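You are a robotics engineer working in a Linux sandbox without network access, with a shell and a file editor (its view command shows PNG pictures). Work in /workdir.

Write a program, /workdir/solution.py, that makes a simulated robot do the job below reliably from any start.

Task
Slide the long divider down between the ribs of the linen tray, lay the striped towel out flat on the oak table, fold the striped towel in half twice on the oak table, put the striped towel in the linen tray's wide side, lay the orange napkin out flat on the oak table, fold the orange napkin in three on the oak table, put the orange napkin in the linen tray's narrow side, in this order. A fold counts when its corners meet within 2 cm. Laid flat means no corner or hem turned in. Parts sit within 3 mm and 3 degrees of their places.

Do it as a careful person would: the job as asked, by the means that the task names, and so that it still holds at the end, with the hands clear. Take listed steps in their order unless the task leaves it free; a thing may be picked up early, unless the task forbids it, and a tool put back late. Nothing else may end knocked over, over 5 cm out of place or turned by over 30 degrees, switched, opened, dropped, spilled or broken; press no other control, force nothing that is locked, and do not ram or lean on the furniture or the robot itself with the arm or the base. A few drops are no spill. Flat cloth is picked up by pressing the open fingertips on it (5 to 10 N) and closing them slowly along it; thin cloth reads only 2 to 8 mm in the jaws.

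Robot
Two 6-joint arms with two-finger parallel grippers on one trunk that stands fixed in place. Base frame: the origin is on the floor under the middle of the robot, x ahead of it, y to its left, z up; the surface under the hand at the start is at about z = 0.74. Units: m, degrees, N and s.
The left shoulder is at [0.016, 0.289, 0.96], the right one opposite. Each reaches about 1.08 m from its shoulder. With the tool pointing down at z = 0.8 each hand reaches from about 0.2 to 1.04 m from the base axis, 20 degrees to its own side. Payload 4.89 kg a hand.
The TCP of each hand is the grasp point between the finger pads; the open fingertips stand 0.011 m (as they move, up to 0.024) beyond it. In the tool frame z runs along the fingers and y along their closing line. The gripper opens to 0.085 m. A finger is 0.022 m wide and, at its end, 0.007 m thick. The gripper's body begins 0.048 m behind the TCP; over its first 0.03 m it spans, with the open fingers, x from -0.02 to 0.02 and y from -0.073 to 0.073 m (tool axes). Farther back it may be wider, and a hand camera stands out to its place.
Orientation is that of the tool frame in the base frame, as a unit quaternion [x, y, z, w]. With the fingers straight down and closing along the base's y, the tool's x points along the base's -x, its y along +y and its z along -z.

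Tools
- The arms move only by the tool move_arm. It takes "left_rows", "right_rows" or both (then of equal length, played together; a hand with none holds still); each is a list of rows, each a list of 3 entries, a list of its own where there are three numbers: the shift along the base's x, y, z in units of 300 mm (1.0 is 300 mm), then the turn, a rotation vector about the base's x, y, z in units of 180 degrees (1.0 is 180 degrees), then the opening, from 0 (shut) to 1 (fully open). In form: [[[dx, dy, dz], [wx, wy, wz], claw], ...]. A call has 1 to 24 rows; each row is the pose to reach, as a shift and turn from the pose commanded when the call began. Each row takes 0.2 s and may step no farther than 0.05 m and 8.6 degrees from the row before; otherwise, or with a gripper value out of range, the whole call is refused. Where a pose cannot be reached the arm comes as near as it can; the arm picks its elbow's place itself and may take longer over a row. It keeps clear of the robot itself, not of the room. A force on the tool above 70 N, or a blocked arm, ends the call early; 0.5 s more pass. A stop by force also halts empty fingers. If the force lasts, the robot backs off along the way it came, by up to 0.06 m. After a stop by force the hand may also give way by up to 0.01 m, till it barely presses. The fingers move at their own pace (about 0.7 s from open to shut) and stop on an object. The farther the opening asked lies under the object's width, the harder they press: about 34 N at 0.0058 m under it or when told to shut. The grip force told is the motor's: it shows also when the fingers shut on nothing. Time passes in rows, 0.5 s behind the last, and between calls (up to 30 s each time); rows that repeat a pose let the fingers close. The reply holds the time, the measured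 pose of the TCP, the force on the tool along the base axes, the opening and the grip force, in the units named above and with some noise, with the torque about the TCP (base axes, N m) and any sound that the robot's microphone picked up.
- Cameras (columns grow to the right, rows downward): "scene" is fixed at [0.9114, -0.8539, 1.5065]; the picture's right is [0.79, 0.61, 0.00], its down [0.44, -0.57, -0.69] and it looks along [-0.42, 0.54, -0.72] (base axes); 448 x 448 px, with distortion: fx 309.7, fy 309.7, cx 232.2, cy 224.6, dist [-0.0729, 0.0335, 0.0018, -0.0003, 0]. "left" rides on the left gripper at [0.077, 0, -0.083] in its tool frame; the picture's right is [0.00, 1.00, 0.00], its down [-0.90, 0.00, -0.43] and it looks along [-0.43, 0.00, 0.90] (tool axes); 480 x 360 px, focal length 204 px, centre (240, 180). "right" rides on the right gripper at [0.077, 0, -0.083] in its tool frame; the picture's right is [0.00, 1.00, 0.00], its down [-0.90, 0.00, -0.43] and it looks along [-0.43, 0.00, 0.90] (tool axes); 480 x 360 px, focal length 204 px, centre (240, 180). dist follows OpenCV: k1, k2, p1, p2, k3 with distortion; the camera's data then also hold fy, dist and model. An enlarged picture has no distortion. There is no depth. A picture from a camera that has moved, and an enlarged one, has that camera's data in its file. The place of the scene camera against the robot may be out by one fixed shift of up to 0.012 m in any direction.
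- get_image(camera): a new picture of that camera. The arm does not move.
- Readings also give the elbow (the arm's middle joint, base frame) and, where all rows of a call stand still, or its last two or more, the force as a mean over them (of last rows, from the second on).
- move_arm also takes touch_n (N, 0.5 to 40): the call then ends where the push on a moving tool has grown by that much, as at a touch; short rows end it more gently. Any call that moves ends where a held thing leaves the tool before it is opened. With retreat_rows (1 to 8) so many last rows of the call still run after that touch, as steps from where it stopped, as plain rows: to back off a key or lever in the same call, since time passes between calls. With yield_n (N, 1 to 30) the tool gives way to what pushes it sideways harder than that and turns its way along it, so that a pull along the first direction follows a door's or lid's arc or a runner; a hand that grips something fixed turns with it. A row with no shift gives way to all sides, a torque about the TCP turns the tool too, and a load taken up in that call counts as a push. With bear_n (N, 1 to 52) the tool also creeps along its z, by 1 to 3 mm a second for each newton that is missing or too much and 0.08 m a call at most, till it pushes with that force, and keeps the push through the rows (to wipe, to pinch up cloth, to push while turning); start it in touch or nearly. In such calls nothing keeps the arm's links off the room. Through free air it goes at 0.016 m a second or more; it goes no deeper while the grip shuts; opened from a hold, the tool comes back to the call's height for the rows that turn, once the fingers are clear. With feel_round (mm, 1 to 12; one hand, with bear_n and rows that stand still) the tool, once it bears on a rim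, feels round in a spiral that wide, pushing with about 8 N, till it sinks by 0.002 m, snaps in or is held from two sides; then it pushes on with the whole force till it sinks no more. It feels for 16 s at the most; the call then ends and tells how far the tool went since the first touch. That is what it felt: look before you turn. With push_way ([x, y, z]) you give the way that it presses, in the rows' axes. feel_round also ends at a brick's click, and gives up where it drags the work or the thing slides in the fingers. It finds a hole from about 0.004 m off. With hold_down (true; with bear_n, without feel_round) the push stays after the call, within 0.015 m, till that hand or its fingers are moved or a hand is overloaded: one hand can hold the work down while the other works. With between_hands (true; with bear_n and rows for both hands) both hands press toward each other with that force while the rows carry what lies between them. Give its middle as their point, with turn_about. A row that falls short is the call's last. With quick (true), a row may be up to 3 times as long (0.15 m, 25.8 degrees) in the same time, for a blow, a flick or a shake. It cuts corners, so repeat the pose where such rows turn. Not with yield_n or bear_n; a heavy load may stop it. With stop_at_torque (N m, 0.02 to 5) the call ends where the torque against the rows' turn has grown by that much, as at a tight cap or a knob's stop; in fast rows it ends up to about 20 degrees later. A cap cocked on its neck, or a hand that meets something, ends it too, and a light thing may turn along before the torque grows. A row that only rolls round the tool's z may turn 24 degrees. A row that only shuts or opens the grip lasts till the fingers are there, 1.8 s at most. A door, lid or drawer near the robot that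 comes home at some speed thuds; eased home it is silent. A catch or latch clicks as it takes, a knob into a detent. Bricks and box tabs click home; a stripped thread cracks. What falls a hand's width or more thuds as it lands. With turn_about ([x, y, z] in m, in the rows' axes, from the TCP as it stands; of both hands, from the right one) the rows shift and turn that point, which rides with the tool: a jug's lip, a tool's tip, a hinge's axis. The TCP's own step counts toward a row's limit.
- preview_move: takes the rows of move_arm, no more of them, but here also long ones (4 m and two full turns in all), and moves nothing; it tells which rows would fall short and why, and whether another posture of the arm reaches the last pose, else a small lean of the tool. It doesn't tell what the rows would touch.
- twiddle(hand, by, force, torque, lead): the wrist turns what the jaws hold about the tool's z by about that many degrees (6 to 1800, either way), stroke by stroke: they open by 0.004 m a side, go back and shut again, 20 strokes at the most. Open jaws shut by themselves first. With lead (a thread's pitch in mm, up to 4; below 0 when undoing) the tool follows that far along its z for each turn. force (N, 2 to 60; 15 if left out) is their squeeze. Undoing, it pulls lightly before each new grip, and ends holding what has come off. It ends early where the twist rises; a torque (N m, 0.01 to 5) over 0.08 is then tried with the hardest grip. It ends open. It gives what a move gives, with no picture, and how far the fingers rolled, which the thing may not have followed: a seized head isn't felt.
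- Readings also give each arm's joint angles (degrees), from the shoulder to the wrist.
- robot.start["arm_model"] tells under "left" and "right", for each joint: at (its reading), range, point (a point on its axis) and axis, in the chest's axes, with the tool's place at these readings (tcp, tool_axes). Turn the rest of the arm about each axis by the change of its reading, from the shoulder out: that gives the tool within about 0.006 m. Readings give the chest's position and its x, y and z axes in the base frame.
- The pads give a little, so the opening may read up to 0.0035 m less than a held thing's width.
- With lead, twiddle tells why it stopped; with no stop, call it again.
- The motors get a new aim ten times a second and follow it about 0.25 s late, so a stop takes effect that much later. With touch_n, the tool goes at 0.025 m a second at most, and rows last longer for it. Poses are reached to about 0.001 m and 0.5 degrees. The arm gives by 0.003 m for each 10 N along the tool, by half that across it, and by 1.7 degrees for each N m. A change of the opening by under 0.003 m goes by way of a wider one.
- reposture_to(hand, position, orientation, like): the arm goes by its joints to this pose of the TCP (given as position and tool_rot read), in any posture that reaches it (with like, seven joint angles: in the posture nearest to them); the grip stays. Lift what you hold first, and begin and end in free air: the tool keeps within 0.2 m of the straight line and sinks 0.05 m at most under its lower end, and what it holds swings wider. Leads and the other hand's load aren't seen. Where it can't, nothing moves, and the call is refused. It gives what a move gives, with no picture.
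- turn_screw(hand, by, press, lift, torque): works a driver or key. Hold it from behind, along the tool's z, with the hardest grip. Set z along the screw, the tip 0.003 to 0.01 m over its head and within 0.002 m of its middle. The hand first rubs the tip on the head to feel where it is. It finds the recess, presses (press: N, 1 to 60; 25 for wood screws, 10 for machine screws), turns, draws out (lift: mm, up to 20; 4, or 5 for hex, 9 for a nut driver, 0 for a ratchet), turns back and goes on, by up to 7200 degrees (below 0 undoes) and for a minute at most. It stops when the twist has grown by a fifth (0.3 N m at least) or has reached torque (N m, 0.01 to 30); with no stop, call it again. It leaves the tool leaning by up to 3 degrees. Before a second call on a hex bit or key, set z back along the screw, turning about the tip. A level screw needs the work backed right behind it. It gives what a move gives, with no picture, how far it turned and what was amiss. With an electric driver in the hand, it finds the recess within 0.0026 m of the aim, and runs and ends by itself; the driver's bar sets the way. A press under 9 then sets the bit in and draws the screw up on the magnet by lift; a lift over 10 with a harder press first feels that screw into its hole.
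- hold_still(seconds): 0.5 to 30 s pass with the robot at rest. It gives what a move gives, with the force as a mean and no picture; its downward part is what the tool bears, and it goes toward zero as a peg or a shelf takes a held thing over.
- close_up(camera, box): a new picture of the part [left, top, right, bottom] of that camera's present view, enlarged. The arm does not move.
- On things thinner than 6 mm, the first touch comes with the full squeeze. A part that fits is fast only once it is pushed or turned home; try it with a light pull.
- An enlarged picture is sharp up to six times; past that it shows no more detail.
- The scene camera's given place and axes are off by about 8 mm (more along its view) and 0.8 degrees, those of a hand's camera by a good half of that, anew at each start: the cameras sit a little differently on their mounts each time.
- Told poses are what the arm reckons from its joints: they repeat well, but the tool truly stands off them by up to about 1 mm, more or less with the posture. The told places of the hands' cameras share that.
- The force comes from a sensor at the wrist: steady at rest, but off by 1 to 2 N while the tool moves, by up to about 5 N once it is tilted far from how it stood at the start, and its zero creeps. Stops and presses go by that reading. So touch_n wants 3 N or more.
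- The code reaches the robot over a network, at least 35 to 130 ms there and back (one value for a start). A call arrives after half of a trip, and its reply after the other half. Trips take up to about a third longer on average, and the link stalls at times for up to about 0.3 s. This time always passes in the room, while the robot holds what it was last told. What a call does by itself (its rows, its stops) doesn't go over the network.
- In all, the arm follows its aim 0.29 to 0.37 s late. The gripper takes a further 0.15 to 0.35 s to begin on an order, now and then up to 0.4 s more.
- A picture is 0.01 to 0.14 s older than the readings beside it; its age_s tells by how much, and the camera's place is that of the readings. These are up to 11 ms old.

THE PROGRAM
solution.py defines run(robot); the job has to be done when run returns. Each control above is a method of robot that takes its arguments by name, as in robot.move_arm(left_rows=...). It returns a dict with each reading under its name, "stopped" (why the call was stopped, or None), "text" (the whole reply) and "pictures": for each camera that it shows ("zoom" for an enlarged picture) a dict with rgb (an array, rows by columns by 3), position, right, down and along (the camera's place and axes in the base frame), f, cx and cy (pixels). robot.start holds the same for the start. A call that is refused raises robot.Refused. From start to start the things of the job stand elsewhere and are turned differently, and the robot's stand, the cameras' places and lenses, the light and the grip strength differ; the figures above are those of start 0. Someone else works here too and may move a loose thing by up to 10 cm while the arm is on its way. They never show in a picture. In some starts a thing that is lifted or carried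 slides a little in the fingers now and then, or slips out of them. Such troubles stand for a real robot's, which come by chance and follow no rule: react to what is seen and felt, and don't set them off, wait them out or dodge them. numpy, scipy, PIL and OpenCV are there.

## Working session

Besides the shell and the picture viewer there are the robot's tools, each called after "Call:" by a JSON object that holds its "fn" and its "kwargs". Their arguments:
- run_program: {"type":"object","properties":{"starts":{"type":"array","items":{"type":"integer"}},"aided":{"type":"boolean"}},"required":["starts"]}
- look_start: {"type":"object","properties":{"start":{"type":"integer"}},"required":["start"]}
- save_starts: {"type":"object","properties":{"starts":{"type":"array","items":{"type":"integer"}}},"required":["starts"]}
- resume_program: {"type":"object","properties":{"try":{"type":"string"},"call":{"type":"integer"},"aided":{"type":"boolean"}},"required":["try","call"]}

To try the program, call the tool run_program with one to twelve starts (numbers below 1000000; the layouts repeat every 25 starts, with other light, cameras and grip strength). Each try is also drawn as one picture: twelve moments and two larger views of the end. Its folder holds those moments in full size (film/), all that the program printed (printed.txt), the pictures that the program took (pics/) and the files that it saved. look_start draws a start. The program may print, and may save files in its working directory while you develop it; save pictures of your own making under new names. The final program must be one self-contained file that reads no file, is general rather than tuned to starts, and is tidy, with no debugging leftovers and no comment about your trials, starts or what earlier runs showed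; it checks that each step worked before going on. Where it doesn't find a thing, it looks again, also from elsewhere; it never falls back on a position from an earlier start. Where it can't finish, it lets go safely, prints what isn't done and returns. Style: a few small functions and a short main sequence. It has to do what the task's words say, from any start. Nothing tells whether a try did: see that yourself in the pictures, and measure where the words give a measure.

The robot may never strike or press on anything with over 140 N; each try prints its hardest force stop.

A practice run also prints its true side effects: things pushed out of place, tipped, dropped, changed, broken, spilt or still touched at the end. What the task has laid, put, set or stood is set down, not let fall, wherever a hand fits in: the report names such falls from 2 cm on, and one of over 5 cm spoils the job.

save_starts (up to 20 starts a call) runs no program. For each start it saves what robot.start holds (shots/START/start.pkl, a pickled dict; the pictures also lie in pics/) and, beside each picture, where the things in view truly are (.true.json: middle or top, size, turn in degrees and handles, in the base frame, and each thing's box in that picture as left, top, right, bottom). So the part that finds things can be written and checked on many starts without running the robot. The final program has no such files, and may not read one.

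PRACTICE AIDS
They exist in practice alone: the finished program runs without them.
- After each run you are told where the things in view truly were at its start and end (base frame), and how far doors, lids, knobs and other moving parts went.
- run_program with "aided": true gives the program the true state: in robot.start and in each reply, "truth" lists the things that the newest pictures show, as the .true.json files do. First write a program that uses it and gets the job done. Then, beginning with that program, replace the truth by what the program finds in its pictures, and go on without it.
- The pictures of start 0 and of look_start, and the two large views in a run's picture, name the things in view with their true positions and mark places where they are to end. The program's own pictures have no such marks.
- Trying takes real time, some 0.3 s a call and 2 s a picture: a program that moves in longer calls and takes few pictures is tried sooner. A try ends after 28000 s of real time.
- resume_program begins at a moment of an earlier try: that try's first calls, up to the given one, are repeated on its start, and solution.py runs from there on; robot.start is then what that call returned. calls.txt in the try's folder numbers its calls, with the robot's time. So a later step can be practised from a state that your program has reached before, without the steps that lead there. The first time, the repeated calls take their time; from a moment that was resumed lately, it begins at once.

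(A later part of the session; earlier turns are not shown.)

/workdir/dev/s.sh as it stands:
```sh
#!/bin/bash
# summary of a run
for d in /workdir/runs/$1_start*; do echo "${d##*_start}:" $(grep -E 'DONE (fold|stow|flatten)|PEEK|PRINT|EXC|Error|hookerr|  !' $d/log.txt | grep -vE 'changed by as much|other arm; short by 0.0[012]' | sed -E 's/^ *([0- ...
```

Call:
{"fn": "run_program", "kwargs": {"starts": [2,3,6,12,18,14,8,10,16,22,24,23], "aided": true}}

```text
start 2: the program ran to its end; ended at 290 s after 205 calls; force stops 0; side effects: none; picture: runs/054_start2/film.png
truly, at the start (base frame, m): linen tray middle [0.662, 0.382, 0.762], turned -88.0 degrees; long divider middle [0.684, 0.641, 0.777], turned 2.0 degrees; striped towel middle [0.83, -0.22, 0.745], its own corners [[0.747, -0.079, 0.741], [0.749, -0.364, 0.741], [0.952, -0.356, 0.741], [0.918, -0.072, 0.741]], 48% lying open; oak table top [0.63, 0.22, 0.74], turned -90.0 degrees; linen tray's wide side top [0.66, 0.453, 0.745], turned -88.0 degrees; orange napkin middle [0.849, 0.046, 0.744], its own corners [[0.712, 0.045, 0.741], [0.965, -0.018, 0.741], [0.994, 0.108, 0.741], [0.734, 0.134, 0.741]], 52% lying open; linen tray's narrow side top [0.665, 0.281, 0.745], turned -88.0 degrees; divider stand middle [0.684, 0.641, 0.755], turned 2.0 degrees
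truly, at the end (base frame, m): linen tray middle [0.662, 0.383, 0.762], turned -88.0 degrees; long divider middle [0.663, 0.354, 0.77], turned 2.0 degrees; striped towel middle [0.826, -0.222, 0.745], its own corners [[0.709, -0.093, 0.741], [0.752, -0.365, 0.741], [0.952, -0.356, 0.741], [0.918, -0.072, 0.741]], 50% lying open; oak table top [0.63, 0.22, 0.74], turned -90.0 degrees; linen tray's wide side top [0.66, 0.454, 0.745], turned -88.0 degrees; orange napkin middle [0.408, 0.406, 0.772], its own corners [[0.521, 0.394, 0.821], [0.366, 0.379, 0.741], [0.361, 0.481, 0.741], [0.444, 0.474, 0.741]], 22% lying open; linen tray's narrow side top [0.666, 0.282, 0.745], turned -88.0 degrees
The job is done.

start 3: the program ran to its end; ended at 292 s after 201 calls; force stops 0; side effects: none; picture: runs/054_start3/film.png
truly, at the start (base frame, m): linen tray middle [0.657, 0.279, 0.762], turned -91.0 degrees; long divider middle [0.694, 0.562, 0.777], turned 5.0 degrees; striped towel middle [0.84, -0.324, 0.745], its own corners [[0.772, -0.177, 0.741], [0.748, -0.461, 0.741], [0.951, -0.47, 0.741], [0.941, -0.185, 0.741]], 49% lying open; oak table top [0.63, 0.12, 0.74], turned -90.0 degrees; linen tray's wide side top [0.658, 0.35, 0.745], turned -91.0 degrees; orange napkin middle [0.801, -0.022, 0.744], its own corners [[0.676, -0.074, 0.741], [0.933, -0.03, 0.741], [0.906, 0.095, 0.741], [0.658, 0.006, 0.741]], 52% lying open; linen tray's narrow side top [0.655, 0.178, 0.745], turned -91.0 degrees; divider stand middle [0.694, 0.562, 0.755], turned 5.0 degrees
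truly, at the end (base frame, m): linen tray middle [0.657, 0.279, 0.762], turned -91.0 degrees; long divider middle [0.657, 0.249, 0.77], turned -1.0 degrees; striped towel middle [0.838, -0.325, 0.745], its own corners [[0.745, -0.184, 0.741], [0.748, -0.461, 0.741], [0.951, -0.47, 0.741], [0.941, -0.185, 0.741]], 49% lying open; oak table top [0.63, 0.12, 0.74], turned -90.0 degrees; linen tray's wide side top [0.658, 0.35, 0.745], turned -91.0 degrees; orange napkin middle [0.27, 0.462, 0.735], its own corners [[0.229, 0.414, 0.65], [0.297, 0.444, 0.741], [0.344, 0.549, 0.743], [0.227, 0.541, 0.656]], 26% lying open; linen tray's narrow side top [0.655, 0.178, 0.745], turned -91.0 degrees; teal t-shirt middle [0.439, -0.659, 0.773], its own corners (two of the hem, then the upper outer ends) [[0.484, -0.653, 0.743], [0.443, -0.647, 0.741], [0.392, -0.587, 0.741], [0.458, -0.761, 0.741]], the middle of its top edge [0.385, -0.673, 0.747], 21% lying open; folded yellow t-shirt middle [0.715, -0.655, 0.771], turned -89.0 degrees; folded yellow t-shirt middle [0.725, -0.651, 0.75], turned -91.0 degrees
The job is done.

start 6: the program ran to its end; ended at 828 s after 546 calls; force stops 0; side effects: none; picture: runs/054_start6/film.png
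truly, at the start (base frame, m): linen tray middle [0.73, 0.33, 0.762], turned -86.0 degrees; long divider middle [0.768, 0.616, 0.777], turned -11.0 degrees; striped towel middle [0.824, -0.284, 0.745], its own corners [[0.755, -0.138, 0.741], [0.735, -0.422, 0.741], [0.937, -0.428, 0.741], [0.922, -0.143, 0.741]], 49% lying open; oak table top [0.68, 0.17, 0.74], turned -90.0 degrees; linen tray's wide side top [0.725, 0.401, 0.745], turned -86.0 degrees; orange napkin middle [0.839, -0.003, 0.744], its own corners [[0.724, -0.08, 0.741], [0.972, 0.007, 0.741], [0.927, 0.129, 0.741], [0.694, 0.008, 0.741]], 52% lying open; linen tray's narrow side top [0.737, 0.229, 0.745], turned -86.0 degrees
truly, at the end (base frame, m): linen tray middle [0.73, 0.33, 0.762], turned -86.0 degrees; long divider middle [0.718, 0.567, 0.76], turned 17.0 degrees; striped towel middle [0.824, -0.284, 0.745], its own corners [[0.755, -0.138, 0.741], [0.735, -0.422, 0.741], [0.937, -0.428, 0.741], [0.922, -0.143, 0.741]], 49% lying open; oak table top [0.68, 0.17, 0.74], turned -90.0 degrees; linen tray's wide side top [0.725, 0.401, 0.745], turned -86.0 degrees; orange napkin middle [0.839, -0.003, 0.744], its own corners [[0.724, -0.08, 0.741], [0.972, 0.007, 0.741], [0.927, 0.129, 0.741], [0.694, 0.008, 0.741]], 52% lying open; linen tray's narrow side top [0.737, 0.229, 0.745], turned -86.0 degrees; divider stand middle [0.769, 0.62, 0.755], turned -11.0 degrees
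Trying again: the divider slipped out of the fingers.
Trying again: the divider is not found.
Trying again: the divider is not found.
Trying again: the divider is not found.
Trying again: the divider is not found.
Trying again: the divider is not found.
Trying again: the divider is not found.
Trying again: the divider is not found.
Trying again: the divider is not found.
Trying again: the divider is not found.
Stopped: ten attempts went wrong. Not done: sliding the divider in, making room for the towel, fetching the towel, laying the towel flat, turning the towel, folding the towel once, folding the towel again, turning the folded towel, putting the towel in the wide side, fetching the napkin, laying the napkin flat, folding the napkin in three, putting the napkin in the narrow side.

start 12: the program ran to its end; ended at 376 s after 292 calls; force stops 0; side effects: none; picture: runs/054_start12/film.png
truly, at the start (base frame, m): linen tray middle [0.663, 0.286, 0.762], turned -87.0 degrees; long divider middle [0.693, 0.541, 0.777], turned 6.0 degrees; striped towel middle [0.83, -0.32, 0.745], its own corners [[0.751, -0.177, 0.741], [0.747, -0.463, 0.741], [0.947, -0.46, 0.741], [0.922, -0.174, 0.741]], 49% lying open; oak table top [0.63, 0.12, 0.74], turned -90.0 degrees; linen tray's wide side top [0.659, 0.357, 0.745], turned -87.0 degrees; orange napkin middle [0.867, -0.045, 0.747], its own corners [[0.732, -0.075, 0.741], [0.987, -0.103, 0.741], [1.004, 0.028, 0.741], [0.741, 0.023, 0.741]], 46% lying open; linen tray's narrow side top [0.668, 0.185, 0.745], turned -87.0 degrees; divider stand middle [0.693, 0.541, 0.755], turned 6.0 degrees
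truly, at the end (base frame, m): linen tray middle [0.662, 0.281, 0.762], turned -87.0 degrees; long divider middle [0.663, 0.252, 0.77], turned 3.0 degrees; striped towel middle [0.827, -0.321, 0.745], its own corners [[0.734, -0.183, 0.741], [0.75, -0.463, 0.741], [0.947, -0.46, 0.741], [0.922, -0.174, 0.741]], 50% lying open; oak table top [0.63, 0.12, 0.74], turned -90.0 degrees; linen tray's wide side top [0.657, 0.352, 0.745], turned -87.0 degrees; orange napkin middle [0.25, 0.484, 0.724], its own corners [[0.215, 0.454, 0.608], [0.304, 0.423, 0.741], [0.33, 0.483, 0.742], [0.227, 0.555, 0.638]], 19% lying open; linen tray's narrow side top [0.668, 0.18, 0.745], turned -87.0 degrees; teal t-shirt middle [0.439, -0.659, 0.773], its own corners (two of the hem, then the upper outer ends) [[0.484, -0.653, 0.743], [0.443, -0.646, 0.741], [0.392, -0.586, 0.741], [0.458, -0.761, 0.741]], the middle of its top edge [0.385, -0.673, 0.747], 21% lying open; folded yellow t-shirt middle [0.715, -0.654, 0.771], turned -89.0 degrees; folded yellow t-shirt middle [0.725, -0.65, 0.75], turned -91.0 degrees
The job is done.

start 18: the program ran to its end; ended at 292 s after 194 calls; force stops 0; side effects: none; picture: runs/054_start18/film.png
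truly, at the start (base frame, m): linen tray middle [0.676, 0.291, 0.762], turned -90.0 degrees; long divider middle [0.683, 0.549, 0.777], turned 8.0 degrees; striped towel middle [0.85, -0.319, 0.745], its own corners [[0.779, -0.174, 0.741], [0.76, -0.457, 0.741], [0.961, -0.465, 0.741], [0.949, -0.179, 0.741]], 48% lying open; oak table top [0.63, 0.12, 0.74], turned -90.0 degrees; linen tray's wide side top [0.677, 0.362, 0.745], turned -90.0 degrees; orange napkin middle [0.82, -0.038, 0.744], its own corners [[0.682, -0.043, 0.741], [0.938, -0.099, 0.741], [0.964, 0.027, 0.741], [0.702, 0.046, 0.741]], 52% lying open; linen tray's narrow side top [0.675, 0.19, 0.745], turned -90.0 degrees; divider stand middle [0.683, 0.549, 0.755], turned 8.0 degrees
truly, at the end (base frame, m): linen tray middle [0.676, 0.292, 0.762], turned -90.0 degrees; long divider middle [0.676, 0.262, 0.77], turned 0.0 degrees; striped towel middle [0.847, -0.32, 0.745], its own corners [[0.707, -0.216, 0.741], [0.759, -0.457, 0.741], [0.961, -0.465, 0.741], [0.949, -0.179, 0.741]], 49% lying open; oak table top [0.63, 0.12, 0.74], turned -90.0 degrees; linen tray's wide side top [0.677, 0.363, 0.745], turned -90.0 degrees; orange napkin middle [0.31, 0.338, 0.754], its own corners [[0.214, 0.258, 0.729], [0.346, 0.353, 0.741], [0.358, 0.424, 0.741], [0.218, 0.392, 0.74]], 31% lying open; linen tray's narrow side top [0.676, 0.191, 0.745], turned -90.0 degrees; teal t-shirt middle [0.439, -0.659, 0.773], its own corners (two of the hem, then the upper outer ends) [[0.484, -0.653, 0.743], [0.443, -0.647, 0.741], [0.392, -0.587, 0.741], [0.458, -0.761, 0.741]], the middle of its top edge [0.385, -0.673, 0.747], 21% lying open; folded yellow t-shirt middle [0.715, -0.655, 0.771], turned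 -89.0 degrees; folded yellow t-shirt middle [0.725, -0.651, 0.75], turned -91.0 degrees
The job is done.

start 14: the program ran to its end; ended at 297 s after 204 calls; force stops 0; side effects: none; picture: runs/054_start14/film.png
truly, at the start (base frame, m): linen tray middle [0.704, 0.284, 0.762], turned -87.0 degrees; long divider middle [0.755, 0.558, 0.777], turned -4.0 degrees; striped towel middle [0.879, -0.327, 0.745], its own corners [[0.797, -0.188, 0.741], [0.8, -0.471, 0.741], [1.002, -0.462, 0.741], [0.966, -0.179, 0.741]], 48% lying open; oak table top [0.68, 0.12, 0.74], turned -90.0 degrees; linen tray's wide side top [0.7, 0.355, 0.745], turned -87.0 degrees; orange napkin middle [0.869, -0.046, 0.744], its own corners [[0.745, -0.105, 0.741], [1.001, -0.054, 0.741], [0.974, 0.072, 0.741], [0.726, -0.015, 0.741]], 52% lying open; linen tray's narrow side top [0.709, 0.183, 0.745], turned -87.0 degrees; divider stand middle [0.755, 0.558, 0.755], turned -4.0 degrees
truly, at the end (base frame, m): linen tray middle [0.705, 0.283, 0.762], turned -87.0 degrees; long divider middle [0.707, 0.252, 0.77], turned 3.0 degrees; striped towel middle [0.877, -0.328, 0.745], its own corners [[0.767, -0.194, 0.741], [0.8, -0.471, 0.741], [1.002, -0.462, 0.741], [0.966, -0.179, 0.741]], 49% lying open; oak table top [0.68, 0.12, 0.74], turned -90.0 degrees; linen tray's wide side top [0.701, 0.354, 0.745], turned -87.0 degrees; orange napkin middle [0.719, 0.18, 0.747], its own corners [[0.861, 0.141, 0.747], [0.585, 0.132, 0.746], [0.574, 0.215, 0.746], [0.848, 0.23, 0.75]], 38% lying open; linen tray's narrow side top [0.71, 0.182, 0.745], turned -87.0 degrees; teal t-shirt middle [0.489, -0.659, 0.773], its own corners (two of the hem, then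 the upper outer ends) [[0.534, -0.653, 0.743], [0.493, -0.647, 0.741], [0.442, -0.587, 0.741], [0.508, -0.761, 0.741]], the middle of its top edge [0.435, -0.673, 0.747], 21% lying open; folded yellow t-shirt middle [0.765, -0.655, 0.771], turned -89.0 degrees; folded yellow t-shirt middle [0.775, -0.651, 0.75], turned -91.0 degrees
The job is done.

start 8: the program ran to its end; ended at 293 s after 202 calls; force stops 0; side effects: none; picture: runs/054_start8/film.png
truly, at the start (base frame, m): linen tray middle [0.687, 0.227, 0.762], turned -91.0 degrees; long divider middle [0.716, 0.472, 0.777], turned 5.0 degrees; striped towel middle [0.834, -0.377, 0.745], its own corners [[0.768, -0.229, 0.741], [0.738, -0.511, 0.741], [0.938, -0.527, 0.741], [0.939, -0.241, 0.741]], 48% lying open; oak table top [0.63, 0.07, 0.74], turned -90.0 degrees; linen tray's wide side top [0.688, 0.298, 0.745], turned -91.0 degrees; orange napkin middle [0.799, -0.108, 0.744], its own corners [[0.672, -0.161, 0.741], [0.93, -0.124, 0.741], [0.912, 0.003, 0.741], [0.659, -0.069, 0.741]], 52% lying open; linen tray's narrow side top [0.686, 0.126, 0.745], turned -91.0 degrees; divider stand middle [0.716, 0.472, 0.755], turned 5.0 degrees
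truly, at the end (base frame, m): linen tray middle [0.688, 0.228, 0.762], turned -91.0 degrees; long divider middle [0.688, 0.198, 0.77], turned -1.0 degrees; striped towel middle [0.829, -0.379, 0.746], its own corners [[0.706, -0.251, 0.741], [0.742, -0.513, 0.741], [0.938, -0.527, 0.741], [0.939, -0.241, 0.741]], 49% lying open; oak table top [0.63, 0.07, 0.74], turned -90.0 degrees; linen tray's wide side top [0.689, 0.299, 0.745], turned -91.0 degrees; orange napkin middle [0.708, 0.124, 0.748], its own corners [[0.568, 0.091, 0.764], [0.835, 0.07, 0.748], [0.851, 0.171, 0.746], [0.573, 0.18, 0.746]], 39% lying open; linen tray's narrow side top [0.687, 0.127, 0.745], turned -91.0 degrees; teal t-shirt middle [0.439, -0.709, 0.773], its own corners (two of the hem, then the upper outer ends) [[0.484, -0.703, 0.743], [0.443, -0.697, 0.741], [0.392, -0.637, 0.741], [0.458, -0.811, 0.741]], the middle of its top edge [0.385, -0.723, 0.747], 21% lying open; folded yellow t-shirt middle [0.715, -0.705, 0.771], turned -89.0 degrees; folded yellow t-shirt middle [0.725, -0.701, 0.75], turned -91.0 degrees
The job is done.

start 10: the program ran to its end; ended at 442 s after 262 calls; force stops 0; side effects: none; picture: runs/054_start10/film.png
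truly, at the start (base frame, m): linen tray middle [0.605, 0.229, 0.762], turned -92.0 degrees; long divider middle [0.629, 0.494, 0.777], turned -3.0 degrees; striped towel middle [0.77, -0.379, 0.745], its own corners [[0.682, -0.243, 0.741], [0.695, -0.527, 0.741], [0.897, -0.511, 0.741], [0.852, -0.228, 0.741]], 48% lying open; oak table top [0.58, 0.07, 0.74], turned -90.0 degrees; linen tray's wide side top [0.607, 0.3, 0.745], turned -92.0 degrees; orange napkin middle [0.71, -0.126, 0.744], its own corners [[0.579, -0.168, 0.741], [0.84, -0.152, 0.741], [0.831, -0.024, 0.741], [0.573, -0.076, 0.741]], 52% lying open; linen tray's narrow side top [0.602, 0.128, 0.745], turned -92.0 degrees; divider stand middle [0.629, 0.494, 0.755], turned -3.0 degrees
truly, at the end (base frame, m): linen tray middle [0.606, 0.228, 0.762], turned -92.0 degrees; long divider middle [0.606, 0.198, 0.77], turned -2.0 degrees; striped towel middle [0.586, 0.293, 0.749], its own corners [[0.479, 0.363, 0.754], [0.481, 0.363, 0.749], [0.477, 0.358, 0.747], [0.483, 0.361, 0.746]], 28% lying open; oak table top [0.58, 0.07, 0.74], turned -90.0 degrees; linen tray's wide side top [0.608, 0.299, 0.745], turned -92.0 degrees; orange napkin middle [0.823, -0.117, 0.744], its own corners [[0.684, -0.188, 0.743], [0.944, -0.163, 0.741], [0.957, -0.026, 0.741], [0.693, -0.05, 0.741]], 56% lying open; linen tray's narrow side top [0.603, 0.127, 0.745], turned -92.0 degrees; teal t-shirt middle [0.389, -0.709, 0.773], its own corners (two of the hem, then the upper outer ends) [[0.434, -0.703, 0.743], [0.393, -0.696, 0.741], [0.342, -0.636, 0.741], [0.408, -0.811, 0.741]], the middle of its top edge [0.335, -0.723, 0.747], 21% lying open; folded yellow t-shirt middle [0.665, -0.704, 0.771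], turned -89.0 degrees; folded yellow t-shirt middle [0.675, -0.7, 0.75], turned -91.0 degrees; divider stand middle [0.629, 0.494, 0.755], turned -3.0 degrees
The job is done.

start 16: the program ran to its end; ended at 479 s after 289 calls; force stops 0; side effects: none; picture: runs/054_start16/film.png
truly, at the start (base frame, m): linen tray middle [0.608, 0.237, 0.762], turned -93.0 degrees; long divider middle [0.651, 0.505, 0.777], turned 7.0 degrees; striped towel middle [0.69, -0.384, 0.745], its own corners [[0.62, -0.238, 0.741], [0.598, -0.521, 0.741], [0.799, -0.53, 0.741], [0.79, -0.244, 0.741]], 48% lying open; oak table top [0.58, 0.07, 0.74], turned -90.0 degrees; linen tray's wide side top [0.611, 0.308, 0.745], turned -93.0 degrees; orange napkin middle [0.72, -0.139, 0.744], its own corners [[0.59, -0.184, 0.741], [0.851, -0.162, 0.741], [0.839, -0.035, 0.741], [0.583, -0.091, 0.741]], 52% lying open; linen tray's narrow side top [0.604, 0.136, 0.745], turned -93.0 degrees; folded yellow t-shirt middle [0.665, -0.704, 0.771], turned -89.0 degrees; folded yellow t-shirt middle [0.675, -0.7, 0.75], turned -91.0 degrees
truly, at the end (base frame, m): linen tray middle [0.608, 0.236, 0.762], turned -93.0 degrees; long divider middle [0.607, 0.206, 0.77], turned -3.0 degrees; striped towel middle [0.598, 0.297, 0.749], its own corners [[0.494, 0.368, 0.758], [0.495, 0.368, 0.749], [0.489, 0.362, 0.747], [0.493, 0.364, 0.746]], 27% lying open; oak table top [0.58, 0.07, 0.74], turned -90.0 degrees; linen tray's wide side top [0.611, 0.307, 0.745], turned -93.0 degrees; orange napkin middle [0.833, -0.117, 0.744], its own corners [[0.694, -0.186, 0.742], [0.954, -0.158, 0.741], [0.965, -0.024, 0.741], [0.704, -0.052, 0.741]], 55% lying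 open; linen tray's narrow side top [0.603, 0.135, 0.745], turned -93.0 degrees; teal t-shirt middle [0.389, -0.709, 0.773], its own corners (two of the hem, then the upper outer ends) [[0.434, -0.703, 0.743], [0.393, -0.696, 0.741], [0.342, -0.636, 0.741], [0.408, -0.811, 0.741]], the middle of its top edge [0.335, -0.723, 0.747], 21% lying open; folded yellow t-shirt middle [0.665, -0.704, 0.771], turned -89.0 degrees; folded yellow t-shirt middle [0.675, -0.7, 0.75], turned -91.0 degrees; divider stand middle [0.651, 0.505, 0.755], turned 7.0 degrees
The job is done.

start 22: the program ran to its end; ended at 470 s after 284 calls; force stops 0; side effects: none; picture: runs/054_start22/film.png
truly, at the start (base frame, m): linen tray middle [0.605, 0.287, 0.762], turned -89.0 degrees; long divider middle [0.656, 0.569, 0.777], turned -16.0 degrees; striped towel middle [0.717, -0.331, 0.745], its own corners [[0.639, -0.19, 0.741], [0.636, -0.474, 0.741], [0.839, -0.468, 0.741], [0.805, -0.183, 0.741]], 48% lying open; oak table top [0.58, 0.12, 0.74], turned -90.0 degrees; linen tray's wide side top [0.605, 0.358, 0.745], turned -89.0 degrees; orange napkin middle [0.76, -0.059, 0.744], its own corners [[0.623, -0.048, 0.741], [0.87, -0.133, 0.741], [0.91, -0.01, 0.741], [0.652, 0.039, 0.741]], 52% lying open; linen tray's narrow side top [0.607, 0.187, 0.745], turned -89.0 degrees; folded yellow t-shirt middle [0.665, -0.655, 0.771], turned -89.0 degrees; folded yellow t-shirt middle [0.675, -0.651, 0.75], turned -91.0 degrees
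truly, at the end (base frame, m): linen tray middle [0.605, 0.288, 0.762], turned -89.0 degrees; long divider middle [0.606, 0.258, 0.77], turned 1.0 degrees; striped towel middle [0.597, 0.353, 0.749], its own corners [[0.487, 0.413, 0.751], [0.492, 0.415, 0.749], [0.482, 0.414, 0.747], [0.487, 0.417, 0.746]], 26% lying open; oak table top [0.58, 0.12, 0.74], turned -90.0 degrees; linen tray's wide side top [0.604, 0.359, 0.745], turned -89.0 degrees; orange napkin middle [0.832, -0.066, 0.744], its own corners [[0.695, -0.08, 0.741], [0.951, -0.122, 0.741], [0.97, 0.011, 0.741], [0.709, 0.01, 0.741]], 52% lying open; linen tray's narrow side top [0.606, 0.187, 0.745], turned -89.0 degrees; teal t-shirt middle [0.389, -0.659, 0.773], its own corners (two of the hem, then the upper outer ends) [[0.434, -0.653, 0.743], [0.393, -0.647, 0.741], [0.342, -0.587, 0.741], [0.408, -0.761, 0.741]], the middle of its top edge [0.335, -0.673, 0.747], 21% lying open; folded yellow t-shirt middle [0.665, -0.655, 0.771], turned -89.0 degrees; folded yellow t-shirt middle [0.675, -0.651, 0.75], turned -91.0 degrees; divider stand middle [0.656, 0.569, 0.755], turned -16.0 degrees
The job is done.

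start 24: the program ran to its end; ended at 493 s after 323 calls; force stops 0; side effects: none; picture: runs/054_start24/film.png
truly, at the start (base frame, m): linen tray middle [0.629, 0.242, 0.762], turned -88.0 degrees; long divider middle [0.648, 0.487, 0.777], turned -2.0 degrees; striped towel middle [0.743, -0.378, 0.746], its own corners [[0.683, -0.227, 0.741], [0.64, -0.508, 0.741], [0.841, -0.532, 0.741], [0.853, -0.246, 0.741]], 48% lying open; oak table top [0.58, 0.07, 0.74], turned -90.0 degrees; linen tray's wide side top [0.626, 0.313, 0.745], turned -88.0 degrees; orange napkin middle [0.79, -0.083, 0.744], its own corners [[0.654, -0.078, 0.741], [0.904, -0.151, 0.741], [0.937, -0.026, 0.741], [0.677, 0.009, 0.741]], 52% lying open; linen tray's narrow side top [0.632, 0.141, 0.745], turned -88.0 degrees; divider stand middle [0.648, 0.487, 0.755], turned -2.0 degrees; folded yellow t-shirt middle [0.665, -0.705, 0.771], turned -89.0 degrees; folded yellow t-shirt middle [0.675, -0.701, 0.75], turned -91.0 degrees
truly, at the end (base frame, m): linen tray middle [0.629, 0.241, 0.762], turned -88.0 degrees; long divider middle [0.63, 0.211, 0.77], turned 2.0 degrees; striped towel middle [0.606, 0.304, 0.75], its own corners [[0.498, 0.366, 0.756], [0.5, 0.365, 0.752], [0.491, 0.358, 0.747], [0.495, 0.362, 0.746]], 27% lying open; oak table top [0.58, 0.07, 0.74], turned -90.0 degrees; linen tray's wide side top [0.626, 0.312, 0.745], turned -88.0 degrees; orange napkin middle [0.829, -0.108, 0.744], its own corners [[0.694, -0.115, 0.741], [0.948, -0.163, 0.741], [0.965, -0.031, 0.741], [0.708, -0.031, 0.741]], 52% lying open; linen tray's narrow side top [0.633, 0.14, 0.745], turned -88.0 degrees; teal t-shirt middle [0.389, -0.709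, 0.773], its own corners (two of the hem, then the upper outer ends) [[0.434, -0.703, 0.743], [0.393, -0.697, 0.741], [0.342, -0.637, 0.741], [0.408, -0.811, 0.741]], the middle of its top edge [0.335, -0.723, 0.747], 21% lying open; folded yellow t-shirt middle [0.665, -0.705, 0.771], turned -89.0 degrees; folded yellow t-shirt middle [0.675, -0.701, 0.75], turned -91.0 degrees; divider stand middle [0.648, 0.487, 0.755], turned -2.0 degrees
The job is done.

start 23: the program ran to its end; ended at 473 s after 286 calls; force stops 0; side effects: none; picture: runs/054_start23/film.png
truly, at the start (base frame, m): linen tray middle [0.633, 0.339, 0.762], turned -91.0 degrees; long divider middle [0.652, 0.614, 0.777], turned 1.0 degrees; striped towel middle [0.736, -0.271, 0.745], its own corners [[0.659, -0.129, 0.741], [0.651, -0.412, 0.741], [0.853, -0.412, 0.741], [0.83, -0.127, 0.741]], 48% lying open; oak table top [0.58, 0.17, 0.74], turned -90.0 degrees; linen tray's wide side top [0.633, 0.41, 0.745], turned -91.0 degrees; orange napkin middle [0.793, -0.007, 0.744], its own corners [[0.672, -0.077, 0.742], [0.926, -0.009, 0.741], [0.893, 0.116, 0.741], [0.649, 0.017, 0.741]], 53% lying open; linen tray's narrow side top [0.631, 0.238, 0.745], turned -91.0 degrees; divider stand middle [0.652, 0.614, 0.755], turned 1.0 degrees
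truly, at the end (base frame, m): linen tray middle [0.633, 0.34, 0.762], turned -91.0 degrees; long divider middle [0.633, 0.31, 0.77], turned -1.0 degrees; striped towel middle [0.623, 0.405, 0.749], its own corners [[0.515, 0.472, 0.754], [0.518, 0.471, 0.75], [0.509, 0.467, 0.746], [0.516, 0.47, 0.746]], 27% lying open; oak table top [0.58, 0.17, 0.74], turned -90.0 degrees; linen tray's wide side top [0.634, 0.411, 0.745], turned -91.0 degrees; orange napkin middle [0.834, -0.014, 0.744], its own corners [[0.699, -0.079, 0.742], [0.957, -0.026, 0.741], [0.955, 0.087, 0.741], [0.702, 0.041, 0.741]], 52% lying open; linen tray's narrow side top [0.632, 0.239, 0.745], turned -91.0 degrees; teal t-shirt middle [0.389, -0.609, 0.773], its own corners (two of the hem, then the upper outer ends) [[0.434, -0.603, 0.743], [0.393, -0.597, 0.741], [0.342, -0.537, 0.741], [0.408, -0.711, 0.741]], the middle of its top edge [0.335, -0.623, 0.747], 21% lying open; folded yellow t-shirt middle [0.665, -0.605, 0.771], turned -89.0 degrees; folded yellow t-shirt middle [0.675, -0.601, 0.75], turned -91.0 degrees; divider stand middle [0.652, 0.614, 0.755], turned 1.0 degrees
The job is done.
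```

```bash
cd /workdir; bash dev/s.sh 054
```

```text
10: 211 fl 1.0|264 F1 E[[-2,-7],[3,-9]]|323 F2 E[[7,4],[3,4],[7,2]]max8|grip D[16,1,5,8]|hang D[24,2,6,7]|over D[21,5,6,10]|held D[13,3,6,9]|442 stow E[[-4,2],[-2,2],[-6,-3]]max7 x[-135,87]y[-85,70]top30| 442 The job is done.|
12: 252 fl 1.0|290 F3 H[88,110]lat[6,12]in[5,-2,0,-1]|grip H[87,110]lat[11,11]|hang D[89,91]| 351 ! left would meet the robot's body; short by 0.031| 352 ! left would meet the robot's body; short by 0.029|low D[89,89]| 353 ! left would meet the robot's body; short by 0.019|flat D[89,92]| 354 ! left would meet the robot's body; short by 0.018|held D[89,91]| 356 ! left would meet the robot's body; short by 0.004|376 stow D[106,65] x[-452,-314]y[269,405]top46| 376 The job is done.|
14: 180 fl 1.0|212 F3 H[86,107]lat[3,10]in[4,-1,1,4]|grip H[87,107]lat[6,10]|hang D[87,86]| 280 ! left would meet the robot's body; short by 0.005|low D[85,88]|flat D[86,80]|held H[-85,-84]lat[-3,7]|297 stow H[-90,-83]lat[8,6]in[91,84,88,90] x[-135,148]y[-48,41]top28| 297 The job is done.|
16: 251 fl 1.0|302 F1 E[[-3,-7],[1,-8]]|360 F2 E[[4,2],[3,3],[7,1]]max7|grip D[6,3,5,10]|hang D[13,9,9,16]|over D[13,3,5,15]|held D[12,3,3,14]|479 stow E[[1,4],[2,4],[-4,-2]]max8 x[-127,94]y[-91,68]top29| 479 The job is done.|
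18: 173 fl 1.0|210 F3 H[92,97]lat[3,8]in[1,0,2,3]|grip H[95,96]lat[2,7]|hang D[98,79]| 265 ! left can't take that pose from this posture; short by 0.013| 266 ! left can't take that pose from this posture; short by 0.029|low D[99,59]| 268 ! left hand out of reach, : row 8 (row 8: joint 2 at its end (1 is at the shoulder); short by 0.012|flat D[99,65]| 270 ! left hand out of reach, : row 1 (row 1: joint 2 at its end (1 is at the shoulder); short by 0.019|held D[98,65]| 271 ! left hand out of reach, : row 3 (row 3: joint 2 at its end (1 is at the shoulder); short by 0.005| 272 ! left hand out of reach, : row 2 (row 2: joint 2 at its end (1 is at the shoulder); short by 0.011| 277 ! left hand out of reach, : row 8 (row 8: joint 3 at its end (1 is at the shoulder); short by 0.027| 279 ! left hand out of reach, : row 5 (row 5: joint 2, 6 at its end (1 is at the shoulder); short by 0.032| 284 ! left hand out of reach, : row 1 (row 1: joint 2, 6 at its end (1 is at the shoulder); short by 0.032|291 stow H[130,67]lat[34,28]in[1,33,-19,-36] x[-463,-320]y[62,229]top49| 291 The job is done.|
2: 166 fl 0.99|202 F3 H[101,89]lat[-4,-1]in[4,3,1,3]|grip H[104,89]lat[-10,0]|hang D[109,64]| 256 ! left can't take that pose from this posture; short by 0.025| 257 ! left can't take that pose from this posture; short by 0.028|low D[92,53]| 258 ! left can't take that pose from this posture; short by 0.015|flat D[93,53]| 261 ! left hand out of reach, : row 9 (row 9: joint 2 at its end (1 is at the shoulder); short by 0.015|held D[92,55]| 263 ! left hand out of reach, : row 1 (row 1: joint 2 at its end (1 is at the shoulder); short by 0.008| 267 ! left hand out of reach, : row 9 (row 9: joint 3 at its end (1 is at the shoulder); short by 0.013| 269 ! left hand out of reach, : row 4 (row 4: joint 6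 at its end (1 is at the shoulder); short by 0.039| 274 ! left hand out of reach, : row 1 (row 1: joint 6 at its end (1 is at the shoulder); short by 0.036| 282 ! left hand out of reach, : row 5 (row 5: joint 1 at its end (1 is at the shoulder); short by 0.011| 284 ! left hand out of reach, : row 1 (row 1: joint 1 at its end (1 is at the shoulder); short by 0.033| 285 ! left hand out of reach, : row 1 (row 1: joint 1, 6 at its end (1 is at the shoulder); short by 0.013|290 stow D[137,102] x[-334,-153]y[106,212]top81| 290 The job is done.|
22: 247 fl 1.0|297 F1 E[[-1,-5],[4,-7]]|357 F2 E[[0,8],[-2,5],[7,2]]max9|grip D[6,3,4,11]|hang D[5,5,5,15]|over D[4,5,4,7]|held D[5,4,3,13]|470 stow E[[0,-4],[5,-2],[-5,-3]]max10 x[-126,99]y[-85,72]top30| 470 The job is done.|
23: 243 fl 1.0|297 F1 E[[-3,-8],[3,-9]]|355 F2 E[[4,4],[2,4],[9,2]]max9|grip D[6,3,8,8]|hang D[16,4,10,10]|over D[19,1,7,8]|held D[12,4,5,10]|473 stow E[[-1,2],[2,1],[-7,-3]]max10 x[-125,97]y[-88,71]top31| 473 The job is done.|
24: 268 fl 1.0|319 F1 E[[-3,-8],[2,-7]]|379 F2 E[[2,1],[-1,1],[7,0]]max8|grip D[7,4,7,9]|hang D[15,12,11,16]|over D[16,11,12,21]|held D[10,5,7,10]|493 stow E[[3,4],[5,3],[-4,-4]]max11 x[-141,88]y[-80,71]top26| 493 The job is done.|
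3: 178 fl 1.0|209 F3 H[88,108]lat[9,15]in[5,-1,1,2]|grip H[92,110]lat[10,18]|hang D[93,83]| 266 ! left would meet the robot's body; short by 0.016| 267 ! left would meet the robot's body; short by 0.03|low D[93,75]| 268 ! left would meet the robot's body; short by 0.02|flat D[94,74]| 269 ! left would meet the robot's body; short by 0.02|held D[93,74]| 271 ! left would meet the robot's body; short by 0.004|292 stow D[127,115] x[-446,-287]y[199,364]top52| 292 The job is done.|
6: 62 Trying again: the divider slipped out of the fingers.| 141 Trying again: the divider is not found.| 225 Trying again: the divider is not found.| 309 Trying again: the divider is not found.| 394 Trying again: the divider is not found.| 478 Trying again: the divider is not found.| 562 Trying again: the divider is not found.| 647 Trying again: the divider is not found.| 732 Trying again: the divider is not found.| 816 Trying again: the divider is not found.| 823 Stopped: ten attempts went wrong. Not done: sliding the divider in, making room for the towel, fetching the towel, laying the towe|
8: 173 fl 1.0|209 F3 H[88,106]lat[6,11]in[6,-2,0,2]|grip H[86,107]lat[6,11]|hang D[90,87]|over D[88,88]|held H[86,101]lat[1,14]|293 stow H[89,101]lat[2,13]in[1,1,-2,0] x[-118,165]y[-60,51]top24| 293 The job is done.|
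```

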